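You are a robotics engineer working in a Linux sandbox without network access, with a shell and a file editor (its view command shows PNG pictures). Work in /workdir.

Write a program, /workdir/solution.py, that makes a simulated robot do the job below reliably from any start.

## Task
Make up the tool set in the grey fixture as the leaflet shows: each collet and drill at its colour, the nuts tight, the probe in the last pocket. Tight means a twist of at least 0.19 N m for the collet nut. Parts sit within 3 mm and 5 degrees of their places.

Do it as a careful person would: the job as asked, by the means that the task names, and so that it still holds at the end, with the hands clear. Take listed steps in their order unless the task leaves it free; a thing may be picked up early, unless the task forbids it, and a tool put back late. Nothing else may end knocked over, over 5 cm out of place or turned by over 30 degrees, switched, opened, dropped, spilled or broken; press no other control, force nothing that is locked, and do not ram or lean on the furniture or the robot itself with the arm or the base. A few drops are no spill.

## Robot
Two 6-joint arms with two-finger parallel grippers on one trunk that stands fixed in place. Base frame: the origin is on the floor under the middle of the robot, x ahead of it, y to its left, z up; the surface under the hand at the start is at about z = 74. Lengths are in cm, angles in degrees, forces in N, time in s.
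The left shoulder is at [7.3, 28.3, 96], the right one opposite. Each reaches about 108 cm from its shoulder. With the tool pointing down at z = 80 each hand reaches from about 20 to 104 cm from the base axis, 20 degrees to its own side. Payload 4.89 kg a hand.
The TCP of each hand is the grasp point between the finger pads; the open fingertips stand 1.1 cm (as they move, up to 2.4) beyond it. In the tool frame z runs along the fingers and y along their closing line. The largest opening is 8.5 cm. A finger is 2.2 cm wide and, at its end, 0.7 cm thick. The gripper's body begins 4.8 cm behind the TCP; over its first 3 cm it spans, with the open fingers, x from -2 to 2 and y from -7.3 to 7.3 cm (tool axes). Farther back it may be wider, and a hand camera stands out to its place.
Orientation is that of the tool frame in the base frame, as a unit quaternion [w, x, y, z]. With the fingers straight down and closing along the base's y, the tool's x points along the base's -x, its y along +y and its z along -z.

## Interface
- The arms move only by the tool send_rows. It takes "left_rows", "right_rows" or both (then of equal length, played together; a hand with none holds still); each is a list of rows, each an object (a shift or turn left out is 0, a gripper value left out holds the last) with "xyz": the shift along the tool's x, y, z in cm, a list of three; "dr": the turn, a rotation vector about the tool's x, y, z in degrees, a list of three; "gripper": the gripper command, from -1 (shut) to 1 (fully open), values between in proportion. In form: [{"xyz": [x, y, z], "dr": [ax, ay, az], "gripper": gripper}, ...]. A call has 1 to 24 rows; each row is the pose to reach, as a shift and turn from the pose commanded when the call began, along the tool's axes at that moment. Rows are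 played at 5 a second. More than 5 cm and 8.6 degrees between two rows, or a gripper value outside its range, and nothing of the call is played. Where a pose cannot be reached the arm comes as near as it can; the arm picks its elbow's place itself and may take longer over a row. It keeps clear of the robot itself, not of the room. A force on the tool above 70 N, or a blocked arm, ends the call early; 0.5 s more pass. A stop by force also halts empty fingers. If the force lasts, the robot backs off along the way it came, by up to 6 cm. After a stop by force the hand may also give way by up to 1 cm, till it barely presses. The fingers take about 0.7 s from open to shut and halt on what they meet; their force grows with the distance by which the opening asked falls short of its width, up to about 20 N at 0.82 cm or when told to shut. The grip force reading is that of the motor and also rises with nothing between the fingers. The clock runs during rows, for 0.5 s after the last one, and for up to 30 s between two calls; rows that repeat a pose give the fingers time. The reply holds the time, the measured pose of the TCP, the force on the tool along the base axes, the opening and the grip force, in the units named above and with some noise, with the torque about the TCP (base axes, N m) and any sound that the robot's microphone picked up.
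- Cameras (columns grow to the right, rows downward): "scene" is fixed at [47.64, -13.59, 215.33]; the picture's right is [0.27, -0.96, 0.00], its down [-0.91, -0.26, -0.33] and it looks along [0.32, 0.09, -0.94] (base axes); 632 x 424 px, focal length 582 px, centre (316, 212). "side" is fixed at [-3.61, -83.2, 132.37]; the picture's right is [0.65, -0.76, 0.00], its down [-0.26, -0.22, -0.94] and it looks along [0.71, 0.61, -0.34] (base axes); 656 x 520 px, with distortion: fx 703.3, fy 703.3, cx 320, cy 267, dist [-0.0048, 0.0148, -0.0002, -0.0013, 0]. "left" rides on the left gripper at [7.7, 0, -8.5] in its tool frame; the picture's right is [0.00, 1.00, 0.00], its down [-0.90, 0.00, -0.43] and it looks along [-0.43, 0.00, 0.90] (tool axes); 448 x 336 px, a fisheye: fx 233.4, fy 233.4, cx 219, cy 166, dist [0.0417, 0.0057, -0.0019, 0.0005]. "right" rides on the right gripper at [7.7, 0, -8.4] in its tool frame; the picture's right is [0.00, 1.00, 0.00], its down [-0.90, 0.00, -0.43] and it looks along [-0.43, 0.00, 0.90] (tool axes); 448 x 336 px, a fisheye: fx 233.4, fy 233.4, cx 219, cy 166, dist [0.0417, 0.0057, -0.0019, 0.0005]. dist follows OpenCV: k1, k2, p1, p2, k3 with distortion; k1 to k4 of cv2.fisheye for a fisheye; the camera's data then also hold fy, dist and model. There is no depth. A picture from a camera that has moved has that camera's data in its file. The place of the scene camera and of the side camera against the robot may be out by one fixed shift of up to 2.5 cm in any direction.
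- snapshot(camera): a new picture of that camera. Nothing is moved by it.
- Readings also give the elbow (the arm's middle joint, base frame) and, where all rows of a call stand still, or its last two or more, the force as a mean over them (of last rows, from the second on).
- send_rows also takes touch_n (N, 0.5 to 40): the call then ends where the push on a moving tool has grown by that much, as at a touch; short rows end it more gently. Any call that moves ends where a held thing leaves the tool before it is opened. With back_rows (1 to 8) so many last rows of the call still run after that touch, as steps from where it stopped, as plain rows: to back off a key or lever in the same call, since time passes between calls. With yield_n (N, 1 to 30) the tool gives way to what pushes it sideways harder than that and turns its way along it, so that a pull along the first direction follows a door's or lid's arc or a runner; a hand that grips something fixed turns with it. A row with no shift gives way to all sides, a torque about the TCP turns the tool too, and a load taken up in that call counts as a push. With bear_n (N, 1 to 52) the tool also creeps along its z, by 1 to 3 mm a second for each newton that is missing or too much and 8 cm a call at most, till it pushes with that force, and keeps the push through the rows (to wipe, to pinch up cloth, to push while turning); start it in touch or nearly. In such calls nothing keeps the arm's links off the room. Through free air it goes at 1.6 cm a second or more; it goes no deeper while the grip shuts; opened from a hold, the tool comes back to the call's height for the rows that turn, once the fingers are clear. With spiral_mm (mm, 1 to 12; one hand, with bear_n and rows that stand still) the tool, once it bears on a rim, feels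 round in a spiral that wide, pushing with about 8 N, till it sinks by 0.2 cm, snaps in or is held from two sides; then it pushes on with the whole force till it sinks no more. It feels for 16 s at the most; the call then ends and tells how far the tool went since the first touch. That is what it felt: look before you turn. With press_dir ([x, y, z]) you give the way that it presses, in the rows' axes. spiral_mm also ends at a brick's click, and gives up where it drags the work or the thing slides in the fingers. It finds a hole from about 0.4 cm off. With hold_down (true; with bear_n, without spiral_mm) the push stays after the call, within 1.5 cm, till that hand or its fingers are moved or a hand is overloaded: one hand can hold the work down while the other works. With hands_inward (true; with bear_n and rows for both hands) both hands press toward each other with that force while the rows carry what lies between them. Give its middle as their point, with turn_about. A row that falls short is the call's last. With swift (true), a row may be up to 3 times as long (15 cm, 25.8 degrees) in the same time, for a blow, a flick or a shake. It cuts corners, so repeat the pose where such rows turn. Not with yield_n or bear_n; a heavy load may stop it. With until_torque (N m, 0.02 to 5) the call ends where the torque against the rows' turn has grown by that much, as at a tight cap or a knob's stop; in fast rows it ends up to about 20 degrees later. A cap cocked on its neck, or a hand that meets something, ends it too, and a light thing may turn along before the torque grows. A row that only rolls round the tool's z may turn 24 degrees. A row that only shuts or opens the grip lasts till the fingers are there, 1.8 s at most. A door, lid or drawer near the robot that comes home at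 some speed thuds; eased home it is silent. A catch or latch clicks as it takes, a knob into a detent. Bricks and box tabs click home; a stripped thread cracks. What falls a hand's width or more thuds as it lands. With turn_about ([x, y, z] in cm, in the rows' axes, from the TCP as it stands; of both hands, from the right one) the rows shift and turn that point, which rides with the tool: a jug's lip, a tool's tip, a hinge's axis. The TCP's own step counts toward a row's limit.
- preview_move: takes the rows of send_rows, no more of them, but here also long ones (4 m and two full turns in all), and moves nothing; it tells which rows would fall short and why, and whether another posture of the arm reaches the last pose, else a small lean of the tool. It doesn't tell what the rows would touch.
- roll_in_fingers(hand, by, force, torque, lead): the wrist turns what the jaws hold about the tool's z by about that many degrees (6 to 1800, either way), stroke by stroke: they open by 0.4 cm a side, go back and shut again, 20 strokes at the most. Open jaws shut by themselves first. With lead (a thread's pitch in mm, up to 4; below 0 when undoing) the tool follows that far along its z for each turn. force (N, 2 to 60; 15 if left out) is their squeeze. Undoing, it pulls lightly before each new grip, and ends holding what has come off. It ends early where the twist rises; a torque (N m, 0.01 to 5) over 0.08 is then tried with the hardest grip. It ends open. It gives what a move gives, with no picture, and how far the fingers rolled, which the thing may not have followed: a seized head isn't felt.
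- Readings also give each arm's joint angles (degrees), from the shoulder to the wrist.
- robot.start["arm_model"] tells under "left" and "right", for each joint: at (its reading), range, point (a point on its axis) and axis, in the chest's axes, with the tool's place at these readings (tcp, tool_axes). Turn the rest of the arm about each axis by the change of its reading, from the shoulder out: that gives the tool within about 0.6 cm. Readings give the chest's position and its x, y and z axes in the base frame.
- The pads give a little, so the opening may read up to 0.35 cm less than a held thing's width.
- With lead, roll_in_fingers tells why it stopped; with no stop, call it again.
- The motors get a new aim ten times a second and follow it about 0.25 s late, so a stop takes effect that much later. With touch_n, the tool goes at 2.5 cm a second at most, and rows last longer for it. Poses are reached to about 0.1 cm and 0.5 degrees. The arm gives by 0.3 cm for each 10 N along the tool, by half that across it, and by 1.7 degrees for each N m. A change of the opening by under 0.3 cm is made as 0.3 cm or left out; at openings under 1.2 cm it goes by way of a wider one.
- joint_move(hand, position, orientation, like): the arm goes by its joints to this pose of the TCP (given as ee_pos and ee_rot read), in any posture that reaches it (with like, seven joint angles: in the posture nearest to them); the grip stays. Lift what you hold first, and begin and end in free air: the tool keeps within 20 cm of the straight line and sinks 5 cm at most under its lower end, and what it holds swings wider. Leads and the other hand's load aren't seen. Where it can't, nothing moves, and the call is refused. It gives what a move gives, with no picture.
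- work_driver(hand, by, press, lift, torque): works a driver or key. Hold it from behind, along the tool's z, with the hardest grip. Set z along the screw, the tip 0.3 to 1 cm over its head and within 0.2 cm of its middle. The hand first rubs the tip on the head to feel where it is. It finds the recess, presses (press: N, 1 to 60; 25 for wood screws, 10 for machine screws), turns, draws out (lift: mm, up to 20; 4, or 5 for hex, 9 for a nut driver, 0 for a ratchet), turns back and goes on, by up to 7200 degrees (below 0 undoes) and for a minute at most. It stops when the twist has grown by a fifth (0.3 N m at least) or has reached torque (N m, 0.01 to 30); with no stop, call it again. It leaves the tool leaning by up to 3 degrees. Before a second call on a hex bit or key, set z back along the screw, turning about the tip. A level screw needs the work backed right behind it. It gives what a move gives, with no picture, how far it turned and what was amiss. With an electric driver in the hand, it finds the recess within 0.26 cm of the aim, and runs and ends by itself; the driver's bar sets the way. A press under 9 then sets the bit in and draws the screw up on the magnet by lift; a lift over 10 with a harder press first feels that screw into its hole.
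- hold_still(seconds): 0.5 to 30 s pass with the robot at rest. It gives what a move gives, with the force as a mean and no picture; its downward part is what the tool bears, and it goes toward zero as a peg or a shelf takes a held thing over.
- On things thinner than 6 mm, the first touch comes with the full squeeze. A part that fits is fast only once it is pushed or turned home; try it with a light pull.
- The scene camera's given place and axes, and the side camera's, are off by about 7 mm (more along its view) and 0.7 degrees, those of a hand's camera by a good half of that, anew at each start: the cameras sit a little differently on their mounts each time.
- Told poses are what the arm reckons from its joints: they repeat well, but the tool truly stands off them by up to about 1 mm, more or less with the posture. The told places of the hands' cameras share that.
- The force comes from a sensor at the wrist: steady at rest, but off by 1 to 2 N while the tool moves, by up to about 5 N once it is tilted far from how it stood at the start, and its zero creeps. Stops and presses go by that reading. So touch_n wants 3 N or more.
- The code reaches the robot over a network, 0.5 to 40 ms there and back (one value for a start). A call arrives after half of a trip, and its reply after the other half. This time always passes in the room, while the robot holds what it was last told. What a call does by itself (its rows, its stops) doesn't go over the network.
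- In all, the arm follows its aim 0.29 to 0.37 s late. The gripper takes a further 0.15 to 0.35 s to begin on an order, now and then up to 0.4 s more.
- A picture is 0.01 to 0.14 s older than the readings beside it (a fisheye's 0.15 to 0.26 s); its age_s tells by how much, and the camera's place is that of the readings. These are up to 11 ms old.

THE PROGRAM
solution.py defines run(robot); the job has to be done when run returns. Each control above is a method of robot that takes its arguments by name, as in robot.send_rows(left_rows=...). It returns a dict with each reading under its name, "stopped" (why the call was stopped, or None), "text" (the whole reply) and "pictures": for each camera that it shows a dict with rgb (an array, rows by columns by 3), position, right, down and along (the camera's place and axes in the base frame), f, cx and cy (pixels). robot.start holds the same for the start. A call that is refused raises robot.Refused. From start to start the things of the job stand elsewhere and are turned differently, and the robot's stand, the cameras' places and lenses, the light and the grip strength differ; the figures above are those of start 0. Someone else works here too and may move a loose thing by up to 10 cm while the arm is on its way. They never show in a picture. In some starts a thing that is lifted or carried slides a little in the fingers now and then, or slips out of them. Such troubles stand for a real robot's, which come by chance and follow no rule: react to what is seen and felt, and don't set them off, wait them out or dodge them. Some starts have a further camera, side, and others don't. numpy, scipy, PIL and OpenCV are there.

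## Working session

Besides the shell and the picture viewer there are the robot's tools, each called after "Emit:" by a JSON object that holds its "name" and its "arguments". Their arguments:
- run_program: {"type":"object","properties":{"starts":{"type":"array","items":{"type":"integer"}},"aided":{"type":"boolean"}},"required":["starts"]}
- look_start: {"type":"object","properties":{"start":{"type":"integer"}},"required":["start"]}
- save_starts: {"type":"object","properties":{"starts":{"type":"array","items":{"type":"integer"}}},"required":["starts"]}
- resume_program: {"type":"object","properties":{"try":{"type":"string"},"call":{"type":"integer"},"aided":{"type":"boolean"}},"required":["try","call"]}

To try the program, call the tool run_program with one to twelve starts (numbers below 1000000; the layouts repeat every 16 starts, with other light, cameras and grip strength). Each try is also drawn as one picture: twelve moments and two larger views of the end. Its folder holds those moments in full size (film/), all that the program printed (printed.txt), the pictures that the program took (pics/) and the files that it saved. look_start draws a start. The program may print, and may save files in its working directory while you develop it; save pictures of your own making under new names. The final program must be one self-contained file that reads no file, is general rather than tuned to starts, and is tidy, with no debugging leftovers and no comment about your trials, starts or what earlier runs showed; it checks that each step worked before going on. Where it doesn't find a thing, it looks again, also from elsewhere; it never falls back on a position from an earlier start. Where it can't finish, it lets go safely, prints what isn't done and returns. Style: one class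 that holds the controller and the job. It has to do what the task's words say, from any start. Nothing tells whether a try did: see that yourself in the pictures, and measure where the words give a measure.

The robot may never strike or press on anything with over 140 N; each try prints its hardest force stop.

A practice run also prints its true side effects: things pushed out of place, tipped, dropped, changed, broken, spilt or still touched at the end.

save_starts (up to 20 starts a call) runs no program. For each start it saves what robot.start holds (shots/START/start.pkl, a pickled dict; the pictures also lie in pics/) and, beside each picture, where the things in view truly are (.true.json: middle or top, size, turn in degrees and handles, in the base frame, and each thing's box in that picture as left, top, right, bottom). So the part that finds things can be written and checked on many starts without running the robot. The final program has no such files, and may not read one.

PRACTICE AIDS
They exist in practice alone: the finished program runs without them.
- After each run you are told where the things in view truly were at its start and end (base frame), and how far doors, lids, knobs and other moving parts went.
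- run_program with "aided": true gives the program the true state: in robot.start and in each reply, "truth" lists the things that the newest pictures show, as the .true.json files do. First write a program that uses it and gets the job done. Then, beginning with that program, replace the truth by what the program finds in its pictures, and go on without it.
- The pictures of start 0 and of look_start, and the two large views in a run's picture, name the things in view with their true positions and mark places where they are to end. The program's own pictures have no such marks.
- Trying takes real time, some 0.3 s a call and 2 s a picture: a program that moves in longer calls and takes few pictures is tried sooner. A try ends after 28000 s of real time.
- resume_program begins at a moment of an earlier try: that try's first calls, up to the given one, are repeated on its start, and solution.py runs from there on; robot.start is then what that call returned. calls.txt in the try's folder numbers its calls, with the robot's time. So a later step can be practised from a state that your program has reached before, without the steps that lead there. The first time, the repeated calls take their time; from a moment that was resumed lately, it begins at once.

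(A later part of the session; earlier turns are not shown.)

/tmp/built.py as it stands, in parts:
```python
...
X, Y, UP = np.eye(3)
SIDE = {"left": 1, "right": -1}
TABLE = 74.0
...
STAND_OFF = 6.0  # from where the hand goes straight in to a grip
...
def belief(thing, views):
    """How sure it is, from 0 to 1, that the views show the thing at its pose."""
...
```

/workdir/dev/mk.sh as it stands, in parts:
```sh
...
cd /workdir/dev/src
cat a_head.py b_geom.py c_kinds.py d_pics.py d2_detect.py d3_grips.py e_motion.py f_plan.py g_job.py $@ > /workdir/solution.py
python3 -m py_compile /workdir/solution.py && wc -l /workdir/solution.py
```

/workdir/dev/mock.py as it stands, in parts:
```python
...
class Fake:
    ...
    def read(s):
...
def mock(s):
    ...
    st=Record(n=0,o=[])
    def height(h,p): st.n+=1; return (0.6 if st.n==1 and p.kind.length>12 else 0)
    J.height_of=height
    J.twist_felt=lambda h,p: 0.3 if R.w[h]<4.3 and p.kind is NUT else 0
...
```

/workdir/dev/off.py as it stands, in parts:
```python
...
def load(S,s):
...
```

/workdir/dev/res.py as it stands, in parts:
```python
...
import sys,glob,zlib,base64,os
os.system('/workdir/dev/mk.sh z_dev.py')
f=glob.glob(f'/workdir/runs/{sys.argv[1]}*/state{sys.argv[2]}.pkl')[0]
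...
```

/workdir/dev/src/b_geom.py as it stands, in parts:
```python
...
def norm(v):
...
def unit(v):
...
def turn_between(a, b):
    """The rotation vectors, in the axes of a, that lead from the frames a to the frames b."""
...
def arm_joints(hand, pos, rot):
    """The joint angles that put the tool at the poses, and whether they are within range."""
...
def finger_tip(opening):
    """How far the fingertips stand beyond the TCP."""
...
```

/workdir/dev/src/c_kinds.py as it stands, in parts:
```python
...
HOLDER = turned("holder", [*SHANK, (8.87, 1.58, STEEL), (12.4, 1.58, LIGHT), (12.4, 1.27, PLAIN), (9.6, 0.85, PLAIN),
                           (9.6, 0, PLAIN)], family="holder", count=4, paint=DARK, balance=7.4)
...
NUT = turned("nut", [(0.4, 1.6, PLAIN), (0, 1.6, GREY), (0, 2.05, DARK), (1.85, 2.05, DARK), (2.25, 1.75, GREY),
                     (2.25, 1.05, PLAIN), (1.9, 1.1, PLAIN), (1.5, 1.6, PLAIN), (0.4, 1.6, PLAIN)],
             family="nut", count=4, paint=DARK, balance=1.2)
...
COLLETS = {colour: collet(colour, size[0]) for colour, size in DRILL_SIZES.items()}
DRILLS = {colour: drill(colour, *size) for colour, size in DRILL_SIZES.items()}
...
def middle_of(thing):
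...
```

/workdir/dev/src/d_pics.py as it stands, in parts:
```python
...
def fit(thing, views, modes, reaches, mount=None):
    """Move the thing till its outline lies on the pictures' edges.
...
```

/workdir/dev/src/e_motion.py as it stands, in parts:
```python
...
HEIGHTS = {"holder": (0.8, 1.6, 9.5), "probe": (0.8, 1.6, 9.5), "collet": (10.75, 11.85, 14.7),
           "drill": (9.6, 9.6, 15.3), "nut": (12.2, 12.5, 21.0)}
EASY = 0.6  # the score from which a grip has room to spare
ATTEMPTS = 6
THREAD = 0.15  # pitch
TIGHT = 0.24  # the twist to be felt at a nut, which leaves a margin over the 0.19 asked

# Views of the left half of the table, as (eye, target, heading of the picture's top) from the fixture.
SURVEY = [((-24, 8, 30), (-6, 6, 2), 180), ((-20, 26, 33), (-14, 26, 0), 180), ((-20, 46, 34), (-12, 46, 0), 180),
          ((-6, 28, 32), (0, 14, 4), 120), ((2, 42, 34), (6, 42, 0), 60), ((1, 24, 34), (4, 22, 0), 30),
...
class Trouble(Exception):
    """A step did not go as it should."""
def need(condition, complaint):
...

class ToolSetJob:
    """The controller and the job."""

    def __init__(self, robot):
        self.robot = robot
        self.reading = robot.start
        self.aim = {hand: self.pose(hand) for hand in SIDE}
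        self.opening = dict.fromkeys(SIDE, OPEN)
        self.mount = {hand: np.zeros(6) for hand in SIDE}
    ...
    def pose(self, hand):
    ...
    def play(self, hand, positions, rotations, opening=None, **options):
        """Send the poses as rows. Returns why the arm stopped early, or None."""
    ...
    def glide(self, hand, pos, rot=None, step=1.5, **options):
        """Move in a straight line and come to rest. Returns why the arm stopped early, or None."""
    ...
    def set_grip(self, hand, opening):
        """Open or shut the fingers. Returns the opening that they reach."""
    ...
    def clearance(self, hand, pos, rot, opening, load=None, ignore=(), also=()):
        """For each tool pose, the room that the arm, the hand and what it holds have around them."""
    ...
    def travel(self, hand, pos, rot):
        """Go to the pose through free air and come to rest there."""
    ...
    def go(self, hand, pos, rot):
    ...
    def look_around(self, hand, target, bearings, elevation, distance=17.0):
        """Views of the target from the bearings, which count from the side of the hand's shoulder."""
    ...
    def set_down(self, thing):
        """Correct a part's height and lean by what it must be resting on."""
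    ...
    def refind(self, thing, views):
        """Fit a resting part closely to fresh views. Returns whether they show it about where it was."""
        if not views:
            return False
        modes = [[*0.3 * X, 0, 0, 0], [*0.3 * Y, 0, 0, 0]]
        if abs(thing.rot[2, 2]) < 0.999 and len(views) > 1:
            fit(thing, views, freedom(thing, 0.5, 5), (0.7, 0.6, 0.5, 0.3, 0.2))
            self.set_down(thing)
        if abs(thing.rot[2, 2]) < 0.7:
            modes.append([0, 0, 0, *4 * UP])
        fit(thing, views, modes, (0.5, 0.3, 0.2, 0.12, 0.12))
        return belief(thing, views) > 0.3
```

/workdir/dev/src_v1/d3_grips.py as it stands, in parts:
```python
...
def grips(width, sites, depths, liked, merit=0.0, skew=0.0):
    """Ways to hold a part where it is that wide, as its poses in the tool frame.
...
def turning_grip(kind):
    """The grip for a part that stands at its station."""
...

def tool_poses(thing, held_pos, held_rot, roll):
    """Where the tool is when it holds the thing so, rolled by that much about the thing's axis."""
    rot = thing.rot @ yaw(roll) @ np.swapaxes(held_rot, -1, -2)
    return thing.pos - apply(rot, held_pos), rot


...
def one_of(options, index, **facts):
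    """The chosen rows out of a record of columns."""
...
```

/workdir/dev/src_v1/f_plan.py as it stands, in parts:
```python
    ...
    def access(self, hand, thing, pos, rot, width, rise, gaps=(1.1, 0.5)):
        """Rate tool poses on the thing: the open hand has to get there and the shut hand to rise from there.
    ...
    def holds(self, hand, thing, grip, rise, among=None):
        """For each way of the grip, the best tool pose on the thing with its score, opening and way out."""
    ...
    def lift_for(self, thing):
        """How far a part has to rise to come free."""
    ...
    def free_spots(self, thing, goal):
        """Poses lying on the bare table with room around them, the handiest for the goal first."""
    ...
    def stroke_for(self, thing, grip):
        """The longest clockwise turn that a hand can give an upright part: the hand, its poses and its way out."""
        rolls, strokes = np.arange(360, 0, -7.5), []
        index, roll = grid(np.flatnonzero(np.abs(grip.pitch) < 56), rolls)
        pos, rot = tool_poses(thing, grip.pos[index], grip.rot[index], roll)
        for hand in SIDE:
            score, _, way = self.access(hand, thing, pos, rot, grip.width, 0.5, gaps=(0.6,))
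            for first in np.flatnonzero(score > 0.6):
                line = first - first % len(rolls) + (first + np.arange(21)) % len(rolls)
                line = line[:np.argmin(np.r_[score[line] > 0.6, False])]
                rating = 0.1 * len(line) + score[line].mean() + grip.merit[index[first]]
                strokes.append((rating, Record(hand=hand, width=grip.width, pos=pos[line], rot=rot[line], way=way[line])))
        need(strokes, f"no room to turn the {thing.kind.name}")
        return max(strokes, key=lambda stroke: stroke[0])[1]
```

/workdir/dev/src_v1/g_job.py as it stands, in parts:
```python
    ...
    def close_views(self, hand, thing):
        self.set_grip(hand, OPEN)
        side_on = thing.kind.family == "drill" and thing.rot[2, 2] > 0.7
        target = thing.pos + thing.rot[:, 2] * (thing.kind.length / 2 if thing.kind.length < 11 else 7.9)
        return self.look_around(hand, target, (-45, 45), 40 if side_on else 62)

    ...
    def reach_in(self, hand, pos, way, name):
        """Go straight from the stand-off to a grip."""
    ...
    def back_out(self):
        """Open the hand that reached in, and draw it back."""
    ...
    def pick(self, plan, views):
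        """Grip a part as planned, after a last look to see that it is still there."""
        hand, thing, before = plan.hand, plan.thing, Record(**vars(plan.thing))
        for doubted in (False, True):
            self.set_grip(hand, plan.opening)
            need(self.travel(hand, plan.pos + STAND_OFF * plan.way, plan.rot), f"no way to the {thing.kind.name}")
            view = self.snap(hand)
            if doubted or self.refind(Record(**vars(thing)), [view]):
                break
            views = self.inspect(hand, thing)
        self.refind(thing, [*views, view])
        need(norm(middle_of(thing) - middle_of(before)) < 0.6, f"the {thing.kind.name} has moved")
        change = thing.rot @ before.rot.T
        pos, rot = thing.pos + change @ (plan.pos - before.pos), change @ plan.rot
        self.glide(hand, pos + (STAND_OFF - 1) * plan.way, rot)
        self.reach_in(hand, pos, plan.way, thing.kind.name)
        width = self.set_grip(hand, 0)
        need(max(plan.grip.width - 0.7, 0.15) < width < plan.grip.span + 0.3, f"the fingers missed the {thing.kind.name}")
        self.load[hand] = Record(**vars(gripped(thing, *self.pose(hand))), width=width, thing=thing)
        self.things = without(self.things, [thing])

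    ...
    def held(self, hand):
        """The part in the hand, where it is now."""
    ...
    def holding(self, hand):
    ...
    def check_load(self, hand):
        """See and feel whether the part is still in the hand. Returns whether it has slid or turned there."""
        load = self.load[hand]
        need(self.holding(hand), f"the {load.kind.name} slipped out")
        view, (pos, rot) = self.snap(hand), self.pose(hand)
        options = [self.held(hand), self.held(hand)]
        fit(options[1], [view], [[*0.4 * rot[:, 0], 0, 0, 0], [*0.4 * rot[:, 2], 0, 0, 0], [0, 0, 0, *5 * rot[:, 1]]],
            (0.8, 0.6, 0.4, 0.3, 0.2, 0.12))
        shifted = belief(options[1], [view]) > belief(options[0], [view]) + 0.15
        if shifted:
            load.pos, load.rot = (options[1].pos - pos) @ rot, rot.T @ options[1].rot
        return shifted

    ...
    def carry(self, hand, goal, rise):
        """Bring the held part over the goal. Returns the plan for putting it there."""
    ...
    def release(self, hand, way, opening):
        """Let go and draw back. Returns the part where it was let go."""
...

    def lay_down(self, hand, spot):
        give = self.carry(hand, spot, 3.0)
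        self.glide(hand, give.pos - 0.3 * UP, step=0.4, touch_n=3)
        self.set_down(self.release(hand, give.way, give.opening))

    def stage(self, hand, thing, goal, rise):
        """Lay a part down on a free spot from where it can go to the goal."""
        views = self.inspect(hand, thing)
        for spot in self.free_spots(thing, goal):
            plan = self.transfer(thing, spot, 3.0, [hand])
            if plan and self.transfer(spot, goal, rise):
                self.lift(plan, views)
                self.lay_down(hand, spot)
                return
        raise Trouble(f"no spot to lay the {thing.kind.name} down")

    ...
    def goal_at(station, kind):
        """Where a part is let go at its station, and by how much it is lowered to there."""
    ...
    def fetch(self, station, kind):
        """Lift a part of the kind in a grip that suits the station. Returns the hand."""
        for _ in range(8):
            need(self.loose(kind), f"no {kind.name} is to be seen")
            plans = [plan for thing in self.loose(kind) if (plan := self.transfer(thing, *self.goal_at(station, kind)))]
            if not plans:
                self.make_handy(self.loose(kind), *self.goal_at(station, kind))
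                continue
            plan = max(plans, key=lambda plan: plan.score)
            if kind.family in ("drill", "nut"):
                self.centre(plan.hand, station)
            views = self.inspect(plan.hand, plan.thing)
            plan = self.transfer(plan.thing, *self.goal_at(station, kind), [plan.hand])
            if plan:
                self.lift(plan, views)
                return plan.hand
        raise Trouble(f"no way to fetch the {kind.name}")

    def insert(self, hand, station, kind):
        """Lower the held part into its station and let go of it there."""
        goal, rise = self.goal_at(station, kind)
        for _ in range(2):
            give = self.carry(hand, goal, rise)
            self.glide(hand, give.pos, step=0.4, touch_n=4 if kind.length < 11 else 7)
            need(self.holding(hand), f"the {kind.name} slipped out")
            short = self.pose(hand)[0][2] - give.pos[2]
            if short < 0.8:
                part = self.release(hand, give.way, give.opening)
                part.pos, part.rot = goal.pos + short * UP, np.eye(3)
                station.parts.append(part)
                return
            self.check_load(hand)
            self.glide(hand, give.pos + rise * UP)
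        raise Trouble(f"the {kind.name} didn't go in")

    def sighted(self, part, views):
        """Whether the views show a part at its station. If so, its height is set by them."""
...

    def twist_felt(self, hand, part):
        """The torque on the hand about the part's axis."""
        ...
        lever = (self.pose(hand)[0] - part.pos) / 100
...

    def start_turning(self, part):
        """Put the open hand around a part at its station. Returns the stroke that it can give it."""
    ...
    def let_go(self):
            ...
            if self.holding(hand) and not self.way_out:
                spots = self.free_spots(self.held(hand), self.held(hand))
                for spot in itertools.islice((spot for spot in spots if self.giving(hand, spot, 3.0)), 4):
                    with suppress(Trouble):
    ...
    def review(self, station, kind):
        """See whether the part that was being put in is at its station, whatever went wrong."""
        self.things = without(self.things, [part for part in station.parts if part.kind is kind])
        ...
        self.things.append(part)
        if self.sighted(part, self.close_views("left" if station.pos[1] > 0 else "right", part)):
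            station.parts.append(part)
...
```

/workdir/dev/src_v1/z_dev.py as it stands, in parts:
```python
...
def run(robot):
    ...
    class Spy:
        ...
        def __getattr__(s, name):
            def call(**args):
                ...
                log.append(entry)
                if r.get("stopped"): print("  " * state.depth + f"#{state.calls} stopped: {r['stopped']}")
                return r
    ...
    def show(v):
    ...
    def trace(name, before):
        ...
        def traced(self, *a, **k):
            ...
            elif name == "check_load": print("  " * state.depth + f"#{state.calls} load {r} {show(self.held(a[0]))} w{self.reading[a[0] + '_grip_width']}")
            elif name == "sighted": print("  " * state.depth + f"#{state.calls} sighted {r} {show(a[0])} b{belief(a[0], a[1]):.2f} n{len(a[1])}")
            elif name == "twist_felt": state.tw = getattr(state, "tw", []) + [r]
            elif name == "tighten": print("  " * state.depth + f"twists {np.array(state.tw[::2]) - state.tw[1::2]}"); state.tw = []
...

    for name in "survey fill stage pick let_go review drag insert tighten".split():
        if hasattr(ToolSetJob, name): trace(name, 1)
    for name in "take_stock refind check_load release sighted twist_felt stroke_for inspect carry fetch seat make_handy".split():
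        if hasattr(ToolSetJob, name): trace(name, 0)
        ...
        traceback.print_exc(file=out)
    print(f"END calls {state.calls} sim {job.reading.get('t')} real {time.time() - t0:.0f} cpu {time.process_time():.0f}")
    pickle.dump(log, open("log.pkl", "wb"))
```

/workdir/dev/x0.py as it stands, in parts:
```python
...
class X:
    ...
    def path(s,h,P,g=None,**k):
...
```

```bash
cd /workdir/dev/src; cat > /tmp/ed.py <<'E'
def sub(f,a,b):
    s=open('/workdir/dev/src/'+f).read(); assert s.count(a)==1,(f,s.count(a),a); open('/workdir/dev/src/'+f,'w').write(s.replace(a,b))
def between(f,a,b,new):
    s=open('/workdir/dev/src/'+f).read(); assert s.count(a)==1,(f,s.count(a),a); i=s.index(a); j=s.index(b,i+len(a)); open('/workdir/dev/src/'+f,'w').write(s[:i]+new+s[j:])
E
cp /tmp/ed.py ../ed.py; cd ..; python3 - <<'E'
from ed import *
sub('d3_grips.py','''def tool_poses(''','''def feeling_grip(kind):
    """The way to hold the lower edges of the fingertips 1 cm over the top of an upright part."""
    width, top = {"holder": (2.5, 12.4), "probe": (1.3, 14.95), "collet": (1.3, 3.5), "drill": (0.0, kind.length),
                  "nut": (2.5, 2.25)}[kind.family]
    grip = grips(width, [top + 1], [finger_tip(width)], 35)
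    grip.pos = grip.pos - np.outer(1.1 * np.sign(grip.pitch), X)
    return grip


def tool_poses(''')
sub('e_motion.py','''EASY = 0.6''','''SEATED = 0.28  # how far above its place a part may be felt
EASY = 0.6''')
sub('e_motion.py','''
# Views of the left half''','''
# Where to try for a hole, along and across the plane of the finger pads, the likeliest first.
TAPS = sorted(itertools.product(0.16 * np.arange(-3, 4), (0, 0.14, -0.14)), key=lambda tap: np.hypot(tap[0], 2 * tap[1]))

# Views of the left half''')
sub('e_motion.py','return belief(thing, views) > 0.3','return belief(thing, views) > 0.25')
sub('g_job.py','''self.look_around(hand, target, (-45, 45), 40 if side_on else 62)''','''self.look_around(hand, target, self.random.uniform(-12, 12) + np.array([-45, 45]), 40 if side_on else 62)''')
sub('g_job.py','width=width, thing=thing)','width=width, thing=thing, home=Record(**vars(thing)))')
between('g_job.py','''        fit(options[1], [view], [[*0.4''','''        shifted =''','''        axis, swing = options[1].rot[:, 2], 5 * rot[:, 1]
        pivoting = np.cross(np.radians(swing), middle_of(options[1]) - pos - 1.4 * rot[:, 2])
        modes = [[*0.5 * axis, 0, 0, 0], [*0.15 * np.cross(axis, rot[:, 1]), 0, 0, 0], [*pivoting, *swing]]
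        fit(options[1], [view], modes, (0.8, 0.6, 0.4, 0.3, 0.2, 0.12))
''')
between('g_job.py','''    def lay_down(''','''    def stage(''','''    def lower(self, hand, goal, rise):
        """Lower the held part into a hole, tapping around for it where it meets the rim. Returns the part, let go."""
        give = self.carry(hand, goal, rise)
        across = unit(give.rot[:, 1] * [1, 1, 0])
        for tap in TAPS:
            pos = give.pos + tap[0] * np.cross(UP, across) + tap[1] * across
            self.glide(hand, pos + rise * UP)
            self.glide(hand, pos, step=0.4, touch_n=4 if goal.kind.length < 11 else 7)
            need(self.holding(hand), f"the {goal.kind.name} slipped out")
            if self.pose(hand)[0][2] - pos[2] < 0.3 * rise:
                return self.release(hand, give.way, give.opening)
            self.glide(hand, pos + rise * UP)
            need(not self.check_load(hand), f"the {goal.kind.name} slid in the fingers")
        raise Trouble(f"the {goal.kind.name} didn't go in")

    def lay_down(self, hand, spot):
        """Put the held part on a spot of the table, or back into its hole."""
        if self.lift_for(spot) > 3.0:
            return self.set_down(self.lower(hand, spot, self.lift_for(spot)))
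        give = self.carry(hand, spot, 3.0)
        self.glide(hand, give.pos - 0.3 * UP, step=0.4, touch_n=3)
        return self.set_down(self.release(hand, give.way, give.opening))

''')
sub('g_job.py','if kind.family in ("drill", "nut"):','if kind.family == "drill":')
between('g_job.py','''    def insert(''','''    def twist_felt(''','''    def feel(self, part):
        """Touch the top of a part at its station. Returns whether it is there; if so, its height is set."""
        grip, plans = feeling_grip(part.kind), []
        for hand in SIDE:
            options = self.holds(hand, part, grip, 2.0, np.abs(grip.pitch) < 56)
            options.score += grip.merit - 0.005 * norm(self.aim[hand][0] - part.pos)
            plans.append(one_of(options, options.score.argmax(), hand=hand))
        plan = max(plans, key=lambda plan: plan.score)
        need(np.isfinite(plan.score), f"no room to touch the {part.kind.name}")
        self.set_grip(plan.hand, grip.width)
        need(self.travel(plan.hand, plan.pos + 1.5 * UP, plan.rot), f"no way to the {part.kind.name}")
        lowest = plan.pos - (1.45 + above_place(part)) * UP
        self.glide(plan.hand, lowest, step=0.2, touch_n=4)
        short = self.pose(plan.hand)[0][2] - lowest[2]
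        self.glide(plan.hand, plan.pos + 2.0 * UP)
        if short > 0.17:
            part.pos = part.pos + (short - 0.45 - above_place(part)) * UP
        return short > 0.17

    def height_of(self, part):
        """How far a part at its station is felt to stand above its place."""
        need(self.feel(part), f"the {part.kind.name} isn't at its place")
        return above_place(part)

''')
between('g_job.py','''    def start_turning(''','''    # -----''','''    def start_turning(self, part, sink):
        """Put the open hand around a part at its station. Returns the stroke that it can give it, that much lower."""
        part.pos = part.pos - sink * UP
        stroke = self.stroke_for(part, turning_grip(part.kind))
        start = stroke.pos[0] + sink * UP
        self.set_grip(stroke.hand, stroke.width + 1.2)
        need(self.travel(stroke.hand, start + STAND_OFF * stroke.way[0], stroke.rot[0]), f"no way to the {part.kind.name}")
        self.reach_in(stroke.hand, start, stroke.way[0], part.kind.name)
        return stroke

    def turn_once(self, stroke, pos):
        """Grip and turn through the poses till the torque grows. Returns whether it did, and the last row."""
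        hand = stroke.hand
        need(-0.7 < self.set_grip(hand, 0) - stroke.width < 0.5, "the fingers missed the part to be turned")
        resisted = self.play(hand, pos, stroke.rot, until_torque=0.2)
        last = int(norm(turn_between(stroke.rot, self.pose(hand)[1])).argmin())
        self.way_out = hand, stroke.way[last], stroke.width + 1.2
        return resisted, last

    def seat(self, part):
        """Turn a part, bearing lightly on it, till it has sunk to its place."""
        for _ in range(7):
            above = self.height_of(part)
            if above < SEATED:
                return
            stroke = self.start_turning(part, 0.12 if part.kind.length > 11 else min(above, 0.4))
            self.turn_once(stroke, stroke.pos)
            self.back_out()
        raise Trouble(f"the {part.kind.name} doesn't sink to its place")

    def tighten(self, nut):
        """Screw a nut down in strokes till it takes the twist that makes it tight."""
        above = max(self.height_of(nut), 0)
        stroke = self.start_turning(nut, above)
        hand, gone = stroke.hand, 0.0
        for _ in range(60):
            heights = np.maximum(above - THREAD * (gone + 7.5 * np.arange(len(stroke.pos))) / 360, 0)
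            pos = stroke.pos + np.outer(heights - 0.1, UP)
            resisted, last = self.turn_once(stroke, pos)
            if resisted:
                self.play(hand, pos[last:last + 5], stroke.rot[last:last + 5])
                last = min(last + 4, len(pos) - 1)
            twist = self.twist_felt(hand, nut)
            self.set_grip(hand, stroke.width + 1.2)
            if twist - self.twist_felt(hand, nut) > TIGHT:
                self.back_out()
                need(self.height_of(nut) < SEATED, "the nut is jammed above its place")
                return
            gone += 7.5 * last
            self.play(hand, stroke.pos[last::-1] + heights[last] * UP, stroke.rot[last::-1])
        raise Trouble("the nut doesn't come tight")

    def fill(self, station, kind):
        """One step of the leaflet at one station."""
        if not any(part.kind is kind for part in station.parts):
            goal, rise = self.goal_at(station, kind)
            part = self.lower(self.fetch(station, kind), goal, rise)
            part.pos, part.rot = goal.pos, goal.rot
            station.parts.append(part)
        (self.tighten if kind is NUT else self.seat)(station.parts[-1])

''')
sub('g_job.py','''                spots = self.free_spots(self.held(hand), self.held(hand))
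''','''                spots = itertools.chain([self.load[hand].home], self.free_spots(self.held(hand), self.held(hand)))
''')
sub('g_job.py','''        if self.sighted(part, self.close_views("left" if station.pos[1] > 0 else "right", part)):''','''        if self.feel(part):''')
sub('g_job.py','"""See whether the part','"""Feel whether the part')
sub('e_motion.py','''class ToolSetJob:''','''def above_place(part):
    return part.pos[2] - TABLE - HEIGHTS[part.kind.family][0]


class ToolSetJob:''')
sub('f_plan.py','''        for hand in SIDE:
            score, _, way = self.access(hand, thing, pos, rot, grip.width, 0.5, gaps=(0.6,))
''','''        stack = [other for other in self.things if norm((other.pos - thing.pos)[:2]) < 1 and other.kind.boxes is None]
        for hand in SIDE:
            score, _, way = self.access(hand, thing, pos, rot, grip.width, 0.5, gaps=(0.6,))
            able = np.flatnonzero(score > 0.6)
            score[able[self.clearance(hand, pos[able], rot[able], grip.width + 1.2, ignore=stack) < 1.0]] = -np.inf
''')
sub('z_dev.py','''            elif name == "sighted": print("  " * state.depth + f"#{state.calls} sighted {r} {show(a[0])} b{belief(a[0], a[1]):.2f} n{len(a[1])}")
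''','''            elif name == "feel": print("  " * state.depth + f"#{state.calls} feel {r} above {above_place(a[0]):.2f} {show(a[0])} F{log[-2]['read']['left_wrist_force'][2]},{log[-2]['read']['right_wrist_force'][2]}")
''')
sub('z_dev.py','release sighted twist','release feel twist')
sub('z_dev.py','drag insert tighten','drag lower tighten')
sub('z_dev.py','''stopped: {r['stopped']}")''','''{r['stopped'][:58]}")
                for line in r.get("text", "").split("\\n"):
                    if "out of reach" in line or "heard" in line: print("  " * state.depth + f"#{state.calls} NOTE {line[:200]}")''')
sub('z_dev.py','''cpu {time.process_time():.0f}")''','''cpu {time.process_time():.0f} mem {__import__('resource').getrusage(0).ru_maxrss // 1000}")''')
E
python3 - <<'E'
s=open('/workdir/dev/mock.py').read()
s=s.replace("def height(h,p): st.n+=1; return (0.6 if st.n==1 and p.kind.length>12 else 0)\n    J.height_of=height",
"""feel=J.feel
    def height(p):
        st.n+=1; feel(p); p.pos[2]+=(0.7 if st.n==1 and p.kind.length>12 else 0.5*(p.kind is NUT and st.n==1))-above_place(p); return True
    J.feel=height""")
open('/workdir/dev/mock.py','w').write(s)
E
./mk.sh z_dev.py; cd /workdir; time dev/par.sh dev/mock.py "[8,1]" 1200
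```

```text
1709 /workdir/solution.py
8 231s sim1156 n489 |h l-45/2.8 L21 |h l-60/1.1 L21 |h stage r90/2.0 r45/2.5 R21 |h stage l-90/1.8 l45/2.2 R21 |c l-30/2.8 |c l25/2.5 |c l-30/2.9 |c r-30/2.6 |d r-40/2.8 |d r-40/2.8 |d l-40/2.9 |d l-40/2.9 |n l-35/2.7 L17 |n l-35/2.8 L10 |n r-35/2.7 R7 |n r-35/2.7 R17 |p r-45/2.5w4.0 R16
1 186s sim1159 n506 drag l-63/-1.1w2.35 |h l-45/2.5 L21 |h l60/2.4 L19 |h r-60/1.4 L15 |h stage l-75/2.3 l45/2.2 R17 |c l-30/2.8 |c l-30/2.8 |c l-30/2.8 |c r-30/2.8 |d l-40/2.8 |d r-45/2.8 |d l-40/3.0 |d l-40/3.0 |n l-35/2.8 L15 |n l-35/2.7 L6 |n l-35/2.7 L5 |n r-35/2.8 R15 |p stage r90/2.0 r45/2.7 R14
real	3m51.553s
user	6m40.081s
sys	0m3.623s
```

```bash
cd /workdir; cat > /tmp/t.py <<'E'
import sys; sys.path.insert(0,'/workdir/dev')
from mock import *
for s in (1,3):
  J,R,st=mock(s); print(J.fixture.pos)
  J.things=[t for t in J.things if t.kind.boxes is not None]
  for k,S_ in enumerate(J.stations[:4]):
    for kind in (HOLDER,COLLETS[S_.name],DRILLS[S_.name],NUT):
        p=Record(kind=kind,pos=S_.pos+HEIGHTS[kind.family][0]*UP,rot=np.eye(3)); S_.parts.append(p); J.things.append(p)
  S_=J.stations[2]; nut=S_.parts[-1]; print(S_.pos)
  g=grips(4.15,[1.3],[1.6],35); rolls=np.arange(360,0,-7.5)
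  for hand in SIDE:
    for i in np.flatnonzero(np.abs(g.pitch)<76):
        pos,rot=tool_poses(nut,g.pos[i],g.rot[i],rolls)
        sc=J.access(hand,nut,pos,rot,4.15,0.5,gaps=(0.6,))[0]; ok=arm_joints(hand,pos,rot)[1]
        c=J.clearance(hand,pos,rot,5.35,ignore=S_.parts)
        if ok.any(): print(hand[0],f'{g.pitch[i]:4.0f}',''.join('.' if not o else 'x' if a<0.6 else str(int(min(b*5,9))) for a,b,o in zip(sc,c,ok)))
E
python3 /tmp/t.py
```

```text
[95.03  1.98 74.  ]
[95.03  1.98 74.  ]
l  -75 983xxxxxxx..................................xx37
l  -60 9841xxxxxxxxx..............................xx148
l  -55 98521xxxxxxxx..............................xx258
l  -50 99641xxxxxxxx..............................xx369
l  -45 9964xxxxxxxxx..............................xx369
l  -40 9963xxxx1x1x...............................xx258
l  -35 9863xxx3445x................................x147
l  -30 98531x26889.................................x146
l  -25 8753236999...................................x36
l  -20 765346999......................................5
l   20 .......................576..46999...............
l   25 .....................x3687..236999..............
l   30 ....................x1469...1x26889.............
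l   35 ....................x1479...xxx34456............
l   40 ...................xx2589...xxxx1x12............
l   45 ...................xx3699...xxxxxxxxx...........
l   50 ...................xx3699...1xxxxxxxx...........
l   55 ...................xx2589...1xxxxxxxx...........
l   60 ...................xx1489...xxxxxxxxx...........
l   75 ....................xx37......xxxx..............
r  -75 983x...................................xxxxxxx37
r  -60 9841x...............................xxxxxxxxx148
r  -55 9852x...............................xxxxxxxxx258
r  -50 9964x................................xxxxxxxx369
r  -45 9964x................................xxxxxxxx369
r  -40 9963.................................xxxxxxxx258
r  -35 9863..................................2x1xxxx147
r  -30 985....................................444xxx146
r  -25 87......................................873xx136
r  -20 ...........................................xxxx.
r   20 ...................xx...........................
r   25 ................873xx..687......................
r   30 ...............444xxx..6985.....................
r   35 ..............2x1xxxx..79863....................
r   40 .............xxxxxxxx..89963....................
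r   45 .............xxxxxxxx..99964x...................
r   50 .............xxxxxxxx...9964x...................
r   55 ............xxxxxxxx....9852x...................
r   60 ............xxxxxxxx....9841x...................
r   75 ...............xxxx......83x....................
[ 94.95 -27.99  74.  ]
[ 94.95 -27.99  74.  ]
r  -75 973xxxx...................................xxxx38
r  -60 9841xxxxxxx.........................xxxxxxxxx148
r  -55 98521xxxxxx.........................xxxxxxxxx258
r  -50 99641xxxxxx.........................xxxxxxxxx369
r  -45 9964xxxxxxx.........................xxxxxxxxx369
r  -40 9963xxxx1xx.........................xxxxxxxxx258
r  -35 9853xxx3445.........................x12x1xxxx147
r  -30 98531x26889........................x455444xxx146
r  -25 87532369999........................x5698873xx136
r  -20 7653469999xx.......................x458999631135
r   20 ...........x99999963113...53469999xx............
r   25 ...........x8998873xx13...532369999.............
r   30 ...........x455444xxx14...531x26889.............
r   35 ............x12x1xxxx14...53xxx3445.............
r   40 ............xxxxxxxxx25...63xxxx1xx.............
r   45 ............xxxxxxxxx36...64xxxxxxx.............
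r   50 ............xxxxxxxxx36...641xxxxxx.............
r   55 ............xxxxxxxxx25...521xxxxxx.............
r   60 ............xxxxxxxxx14...41xxxxxxx.............
r   75 ..................xxx.......xxx.................
```

```bash
cd /workdir/dev; python3 - <<'E'
from ed import *
sub('f_plan.py','ignore=stack) < 1.0]]','ignore=stack) < 0.7]]')
between('g_job.py','''            twist = self.twist_felt(hand, nut)
''','''            gone += ''','''            nearly = resisted or heights[last] == 0
            twist = self.twist_felt(hand, nut) if nearly else 0
            self.set_grip(hand, stroke.width + 1.2)
            if nearly and twist - self.twist_felt(hand, nut) > TIGHT:
                self.back_out()
                need(self.height_of(nut) < SEATED, "the nut is jammed above its place")
                return
''')
sub('g_job.py','for _ in range(60):','for _ in range(90):')
E
./mk.sh z_dev.py
```

```text
1710 /workdir/solution.py
```

Emit:
{"name": "run_program", "arguments": {"starts": [8,1,9,12], "aided": true}}

```text
start 8: the program ran to its end; ended at 1671 s after 657 calls; force stops 0; side effects: none; picture: runs/019_start8/film.png
truly, at the start (base frame, cm): collet holder middle [77.4, 34.1, 80.5], turned 154.0 degrees; red-topped collet middle [75.2, -4.0, 75.7], turned 130.0 degrees; red-banded drill middle [77.4, -15.1, 79.0], turned -99.0 degrees; collet holder middle [65.2, 30.8, 76.2], turned -81.0 degrees; blue-topped collet middle [84.1, 22.2, 75.7], turned 71.0 degrees; blue-banded drill middle [75.9, -25.0, 79.2], turned -99.0 degrees; collet holder middle [100.3, 26.3, 76.2], turned -77.0 degrees; green-topped collet middle [82.5, 0.5, 75.7], turned -175.0 degrees; green-banded drill middle [78.1, -10.1, 79.5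], turned -99.0 degrees; collet holder middle [98.5, -34.3, 76.2], turned -49.0 degrees; yellow-topped collet middle [79.0, 22.3, 75.7], turned 150.0 degrees; yellow-banded drill middle [76.6, -20.0, 79.7], turned -99.0 degrees; setting probe middle [80.6, -33.1, 83.9], turned -73.0 degrees; collet nut middle [63.8, 10.8, 75.1], turned -162.0 degrees; collet nut middle [66.3, 2.8, 75.1], turned 63.0 degrees; collet nut middle [68.5, -4.9, 75.1], turned 120.0 degrees
truly, at the end (base frame, cm): collet holder middle [90.0, 13.0, 81.0], turned -91.0 degrees; red-topped collet middle [90.0, 13.0, 86.5], turned 141.0 degrees; red-banded drill middle [77.4, -15.1, 79.0], turned -99.0 degrees; collet holder middle [90.0, 5.0, 81.0], turned -91.0 degrees; blue-topped collet middle [84.1, 22.2, 75.7], turned 71.0 degrees; blue-banded drill middle [75.9, -25.0, 79.2], turned -99.0 degrees; collet holder middle [90.0, -11.0, 81.0], turned -90.0 degrees; green-topped collet middle [82.5, 0.5, 75.7], turned -175.0 degrees; green-banded drill middle [78.1, -10.1, 79.5], turned -99.0 degrees; collet holder middle [90.0, -3.0, 81.0], turned 91.0 degrees; yellow-topped collet middle [79.0, 22.3, 75.7], turned 150.0 degrees; yellow-banded drill middle [76.6, -20.0, 79.7], turned -99.0 degrees; setting probe middle [80.6, -33.1, 83.9], turned -73.0 degrees; collet nut middle [63.8, 10.8, 75.1], turned -162.0 degrees; collet nut middle [66.3, 2.8, 75.1], turned 63.0 degrees; collet nut middle [68.5, -4.9, 75.1], turned 120.0 degrees

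start 1: the program ran to its end; ended at 4274 s after 1727 calls; force stops 0; side effects: none; picture: runs/019_start1/film.png
truly, at the start (base frame, cm): collet holder middle [81.3, 44.5, 76.2], turned 10.0 degrees; red-topped collet middle [82.5, 12.0, 76.2], turned -90.0 degrees; red-banded drill middle [84.1, -7.5, 79.0], turned -87.0 degrees; collet holder middle [75.0, 25.6, 76.2], turned -67.0 degrees; blue-topped collet middle [86.8, 22.5, 75.7], turned 151.0 degrees; blue-banded drill middle [84.6, -17.5, 79.2], turned -87.0 degrees; collet holder middle [96.2, 27.7, 76.1], turned -112.0 degrees; green-topped collet middle [74.4, 0.2, 75.7], turned 112.0 degrees; green-banded drill middle [83.8, -2.5, 79.5], turned -87.0 degrees; collet holder middle [83.0, -42.1, 76.2], turned -20.0 degrees; yellow-topped collet middle [76.6, 6.2, 75.7], turned -112.0 degrees; yellow-banded drill middle [84.4, -12.5, 79.7], turned -87.0 degrees; setting probe middle [101.8, -39.3, 76.1], turned -116.0 degrees; collet nut middle [71.4, 16.8, 75.1], turned 173.0 degrees; collet nut middle [70.5, 5.7, 75.1], turned -84.0 degrees; collet nut middle [71.2, -6.2, 75.1], turned -94.0 degrees
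truly, at the end (base frame, cm): collet holder middle [95.0, 10.0, 81.0], turned -92.0 degrees; red-topped collet middle [95.0, 17.9, 86.5], turned -86.0 degrees; red-banded drill middle [95.0, 18.0, 88.0], turned -96.0 degrees; collet holder middle [95.0, 18.0, 81.0], turned -92.0 degrees; blue-topped collet middle [95.0, 10.0, 86.5], turned 141.0 degrees; blue-banded drill middle [95.0, 10.0, 88.2], turned -75.0 degrees; collet holder middle [95.0, -5.9, 81.0], turned -92.0 degrees; green-topped collet middle [95.0, 2.0, 86.5], turned 116.0 degrees; green-banded drill middle [95.0, 2.0, 88.5], turned -80.0 degrees; collet holder middle [95.0, 2.0, 81.0], turned -92.0 degrees; yellow-topped collet middle [95.0, -5.9, 86.5], turned -131.0 degrees; yellow-banded drill middle [95.1, -6.0, 88.7], turned -82.0 degrees; setting probe middle [95.0, -14.0, 84.1], turned -89.0 degrees; collet nut middle [95.0, 18.0, 87.3], turned 164.0 degrees; collet nut middle [95.0, 10.0, 87.3], turned -63.0 degrees; collet nut middle [95.0, 2.0, 87.3], turned -62.0 degrees

start 9: the program ran to its end; ended at 4027 s after 1651 calls; force stops 0; side effects: none; picture: runs/019_start9/film.png
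truly, at the start (base frame, cm): collet holder middle [67.9, 15.6, 76.2], turned -103.0 degrees; red-topped collet middle [82.6, 2.6, 75.7], turned 173.0 degrees; red-banded drill middle [76.1, -15.0, 79.0], turned -88.0 degrees; collet holder middle [72.4, 37.0, 76.2], turned 9.0 degrees; blue-topped collet middle [82.7, 8.7, 75.7], turned 65.0 degrees; blue-banded drill middle [76.4, -25.0, 79.2], turned -88.0 degrees; collet holder middle [101.5, 26.0, 76.2], turned 169.0 degrees; green-topped collet middle [82.8, -4.8, 75.7], turned -164.0 degrees; green-banded drill middle [75.9, -10.0, 79.5], turned -88.0 degrees; collet holder middle [99.4, -36.3, 76.2], turned -31.0 degrees; yellow-topped collet middle [76.1, 9.2, 76.2], turned -84.0 degrees; yellow-banded drill middle [76.2, -20.0, 79.7], turned -88.0 degrees; setting probe middle [90.9, -49.6, 76.1], turned -161.0 degrees; collet nut middle [64.4, 2.4, 75.1], turned -85.0 degrees; collet nut middle [69.0, -3.5, 75.1], turned -90.0 degrees; collet nut middle [68.4, -12.5, 75.1], turned 64.0 degrees
truly, at the end (base frame, cm): collet holder middle [90.0, 8.0, 81.0], turned -92.0 degrees; red-topped collet middle [90.0, 7.9, 86.5], turned 170.0 degrees; red-banded drill middle [90.0, 7.9, 88.0], turned -51.0 degrees; collet holder middle [90.0, -7.9, 81.0], turned 88.0 degrees; blue-topped collet middle [90.0, -0.1, 86.5], turned 69.0 degrees; blue-banded drill middle [90.0, -0.1, 88.2], turned -74.0 degrees; collet holder middle [90.0, -0.1, 81.0], turned -92.0 degrees; green-topped collet middle [90.0, -7.9, 86.5], turned -157.0 degrees; green-banded drill middle [90.0, -7.9, 88.5], turned -80.0 degrees; collet holder middle [90.0, -15.9, 81.0], turned -92.0 degrees; yellow-topped collet middle [90.0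, -15.9, 86.5], turned -108.0 degrees; yellow-banded drill middle [90.0, -15.9, 88.7], turned -89.0 degrees; setting probe middle [90.0, -24.0, 84.1], turned -92.0 degrees; collet nut middle [90.0, -7.9, 87.3], turned -107.0 degrees; collet nut middle [90.0, 8.0, 87.3], turned -76.0 degrees; collet nut middle [90.0, -0.1, 87.3], turned 86.0 degrees

start 12: the program ran to its end; ended at 2756 s after 1059 calls; force stops 0; side effects: none; picture: runs/019_start12/film.png
truly, at the start (base frame, cm): collet holder middle [84.4, 39.6, 76.2], turned -34.0 degrees; red-topped collet middle [66.3, 0.6, 75.7], turned 31.0 degrees; red-banded drill middle [77.5, -13.0, 79.0], turned -90.0 degrees; collet holder middle [101.6, 31.2, 76.2], turned 53.0 degrees; blue-topped collet middle [83.9, 21.9, 75.7], turned 136.0 degrees; blue-banded drill middle [77.5, -23.0, 79.2], turned -90.0 degrees; collet holder middle [65.1, 27.3, 76.2], turned -149.0 degrees; green-topped collet middle [83.1, 1.5, 75.7], turned 91.0 degrees; green-banded drill middle [77.5, -8.0, 79.5], turned -90.0 degrees; collet holder middle [68.0, -44.2, 76.2], turned 174.0 degrees; yellow-topped collet middle [77.5, 12.0, 76.2], turned -90.0 degrees; yellow-banded drill middle [77.5, -18.0, 79.7], turned -90.0 degrees; setting probe middle [89.9, -27.9, 76.1], turned -11.0 degrees; collet nut middle [70.0, 14.1, 75.1], turned -116.0 degrees; collet nut middle [66.2, 6.7, 75.1], turned -150.0 degrees; collet nut middle [68.9, -9.2, 75.1], turned 10.0 degrees
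truly, at the end (base frame, cm): collet holder middle [90.0, -3.1, 81.0], turned -92.0 degrees; red-topped collet middle [90.0, 13.0, 86.5], turned 59.0 degrees; red-banded drill middle [90.0, 13.0, 88.0], turned -72.0 degrees; collet holder middle [90.0, -10.9, 81.0], turned -92.0 degrees; blue-topped collet middle [90.0, 5.0, 86.5], turned 19.0 degrees; blue-banded drill middle [90.1, 5.0, 88.2], turned -78.0 degrees; collet holder middle [90.0, 13.1, 81.0], turned -92.0 degrees; green-topped collet middle [90.0, -3.1, 86.5], turned 77.0 degrees; green-banded drill middle [90.0, -3.1, 88.5], turned -86.0 degrees; collet holder middle [90.0, 4.9, 81.0], turned -92.0 degrees; yellow-topped collet middle [90.0, -11.0, 86.5], turned -108.0 degrees; yellow-banded drill middle [90.0, -11.0, 88.7], turned -83.0 degrees; setting probe middle [90.3, -18.8, 84.7], turned 95.0 degrees; collet nut middle [90.0, 13.1, 87.3], turned -116.0 degrees; collet nut middle [90.0, 4.9, 87.3], turned -138.0 degrees; collet nut middle [90.0, -3.1, 87.3], turned 41.0 degrees
```

```bash
cd /workdir; for s in 8 1 9 12; do echo == $s; grep -n "Mishap\|END\|NOTE\|twists\|Not done" runs/019_start$s/out.txt | cut -c1-210 | head -24; grep " feel " runs/019_start$s/out.txt | awk '{printf "%s:%s/%s ", substr($6,1,4), substr($3,1,1), $5}'; echo; done
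```

```text
== 8
81:    #181 NOTE heard: thud
83:Mishap: no way with the holder.
166:Mishap: the fingers met something at the blue collet.
201:Mishap: the fingers met something at the blue collet.
236:Mishap: the fingers met something at the blue collet.
271:Mishap: the fingers met something at the blue collet.
306:Mishap: the fingers met something at the blue collet.
341:Mishap: the fingers met something at the blue collet.
343:Not done: the blue collet at the blue pocket.
344:Not done: the green collet at the green pocket.
345:Not done: the yellow collet at the yellow pocket.
346:Not done: the red drill at the red pocket.
347:Not done: the blue drill at the blue pocket.
348:Not done: the green drill at the green pocket.
349:Not done: the yellow drill at the yellow pocket.
350:Not done: the nut at the red pocket.
351:Not done: the nut at the blue pocket.
352:Not done: the nut at the green pocket.
353:Not done: the nut at the yellow pocket.
354:Not done: the probe at the last pocket.
355:END calls 657 sim 1671.2 real 1117 cpu 476 mem 465
hold:T/0.65 hold:T/0.65 hold:T/0.51 hold:T/-0.05 hold:T/0.65 hold:T/0.66 hold:T/-0.04 hold:F/0.80 hold:T/0.66 hold:T/-0.05 hold:T/0.63 hold:T/-0.01 red:T/-0.01 blue:F/1.10 blue:F/1.10 blue:F/1.10 blue:F/1.10 blue:F/1.10 
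== 1
65:Mishap: the fingers met something at the holder.
99:Mishap: the holder isn't where it was.
310:  twists [0.04 0.19 0.71]
328:  twists [-0.    0.02  0.25]
346:  twists [0.04 0.04 0.04 0.33]
373:  twists [-0.   -0.04  0.05 -0.02  0.04  0.08  0.11  0.04  0.27]
401:Mishap: the probe isn't at its place.
472:Mishap: no probe is to be seen.
544:Mishap: no probe is to be seen.
616:Mishap: no probe is to be seen.
688:Mishap: no probe is to be seen.
759:Mishap: no probe is to be seen.
761:Not done: the probe at the last pocket.
762:END calls 1727 sim 4273.7 real 2310 cpu 867 mem 481
hold:T/0.60 hold:T/-0.10 hold:F/0.80 hold:F/0.80 hold:T/0.59 hold:T/-0.09 hold:T/0.65 hold:T/0.60 hold:T/0.61 hold:T/-0.10 hold:T/0.62 hold:T/0.65 hold:T/-0.06 red:T/-0.05 blue:T/-0.05 gree:T/-0.08 yell:T/-0.01 red:T/-0.12 blue:T/-0.11 gree:T/-0.11 yell:T/-0.11 nut[:T/0.36 nut[:T/-0.09 nut[:T/0.36 nut[:T/-0.08 nut[:T/0.37 nut[:T/-0.10 nut[:T/0.42 nut[:T/-0.06 prob:T/0.32 prob:T/0.30 prob:F/0.18 prob:F/0.80 prob:F/0.80 prob:F/0.80 prob:F/0.80 prob:F/0.80 
== 9
237:  twists [ 0.07  0.03  0.03  0.05  0.04 -0.    0.05  0.02  0.07  0.05  0.08  0.09  0.48]
258:  twists [0.03 0.1  0.12 0.17 0.45]
277:  twists [0.29]
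295:  twists [-0.04  0.24]
323:Mishap: the probe isn't at its place.
396:Mishap: no probe is to be seen.
469:Mishap: no probe is to be seen.
542:Mishap: no probe is to be seen.
615:Mishap: no probe is to be seen.
688:Mishap: no probe is to be seen.
690:Not done: the probe at the last pocket.
691:END calls 1651 sim 4026.6 real 2105 cpu 719 mem 473
hold:T/0.69 hold:T/-0.04 hold:T/0.67 hold:T/-0.00 hold:T/0.65 hold:T/0.69 hold:T/0.70 hold:T/0.67 hold:T/-0.01 hold:T/0.71 hold:T/-0.02 red:T/0.03 blue:T/0.05 gree:T/0.03 yell:T/0.02 red:T/-0.05 blue:T/-0.02 gree:T/-0.05 yell:T/-0.03 nut[:T/0.43 nut[:T/-0.04 nut[:T/0.41 nut[:T/-0.04 nut[:T/0.44 nut[:T/0.01 nut[:T/0.44 nut[:T/-0.01 prob:T/0.31 prob:T/0.33 prob:F/0.21 prob:F/0.80 prob:F/0.80 prob:F/0.80 prob:F/0.80 prob:F/0.80 
== 12
44:Mishap: the holder slid in the fingers.
167:Mishap: the red collet is stuck.
306:  twists [0.05 0.34]
325:  twists [0.21 0.31]
344:  twists [0.25]
364:  twists [0.2  0.15 0.57]
373:Mishap: the probe can't be put down as it is held.
419:END calls 1059 sim 2756.4 real 1562 cpu 493 mem 467
hold:F/0.80 hold:T/0.70 hold:T/0.67 hold:T/0.67 hold:T/-0.02 hold:T/0.70 hold:T/-0.02 hold:T/0.67 hold:T/0.02 hold:T/0.68 hold:T/0.71 hold:T/0.02 red:F/1.10 red:T/-0.01 blue:T/0.01 gree:T/0.01 yell:T/0.04 red:T/-0.01 blue:T/-0.02 gree:T/-0.05 yell:T/-0.03 nut[:T/0.45 nut[:T/-0.01 nut[:T/0.43 nut[:T/-0.01 nut[:T/0.42 nut[:T/-0.02 nut[:T/0.46 nut[:T/0.02 prob:F/0.80 prob:T/0.24 
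```

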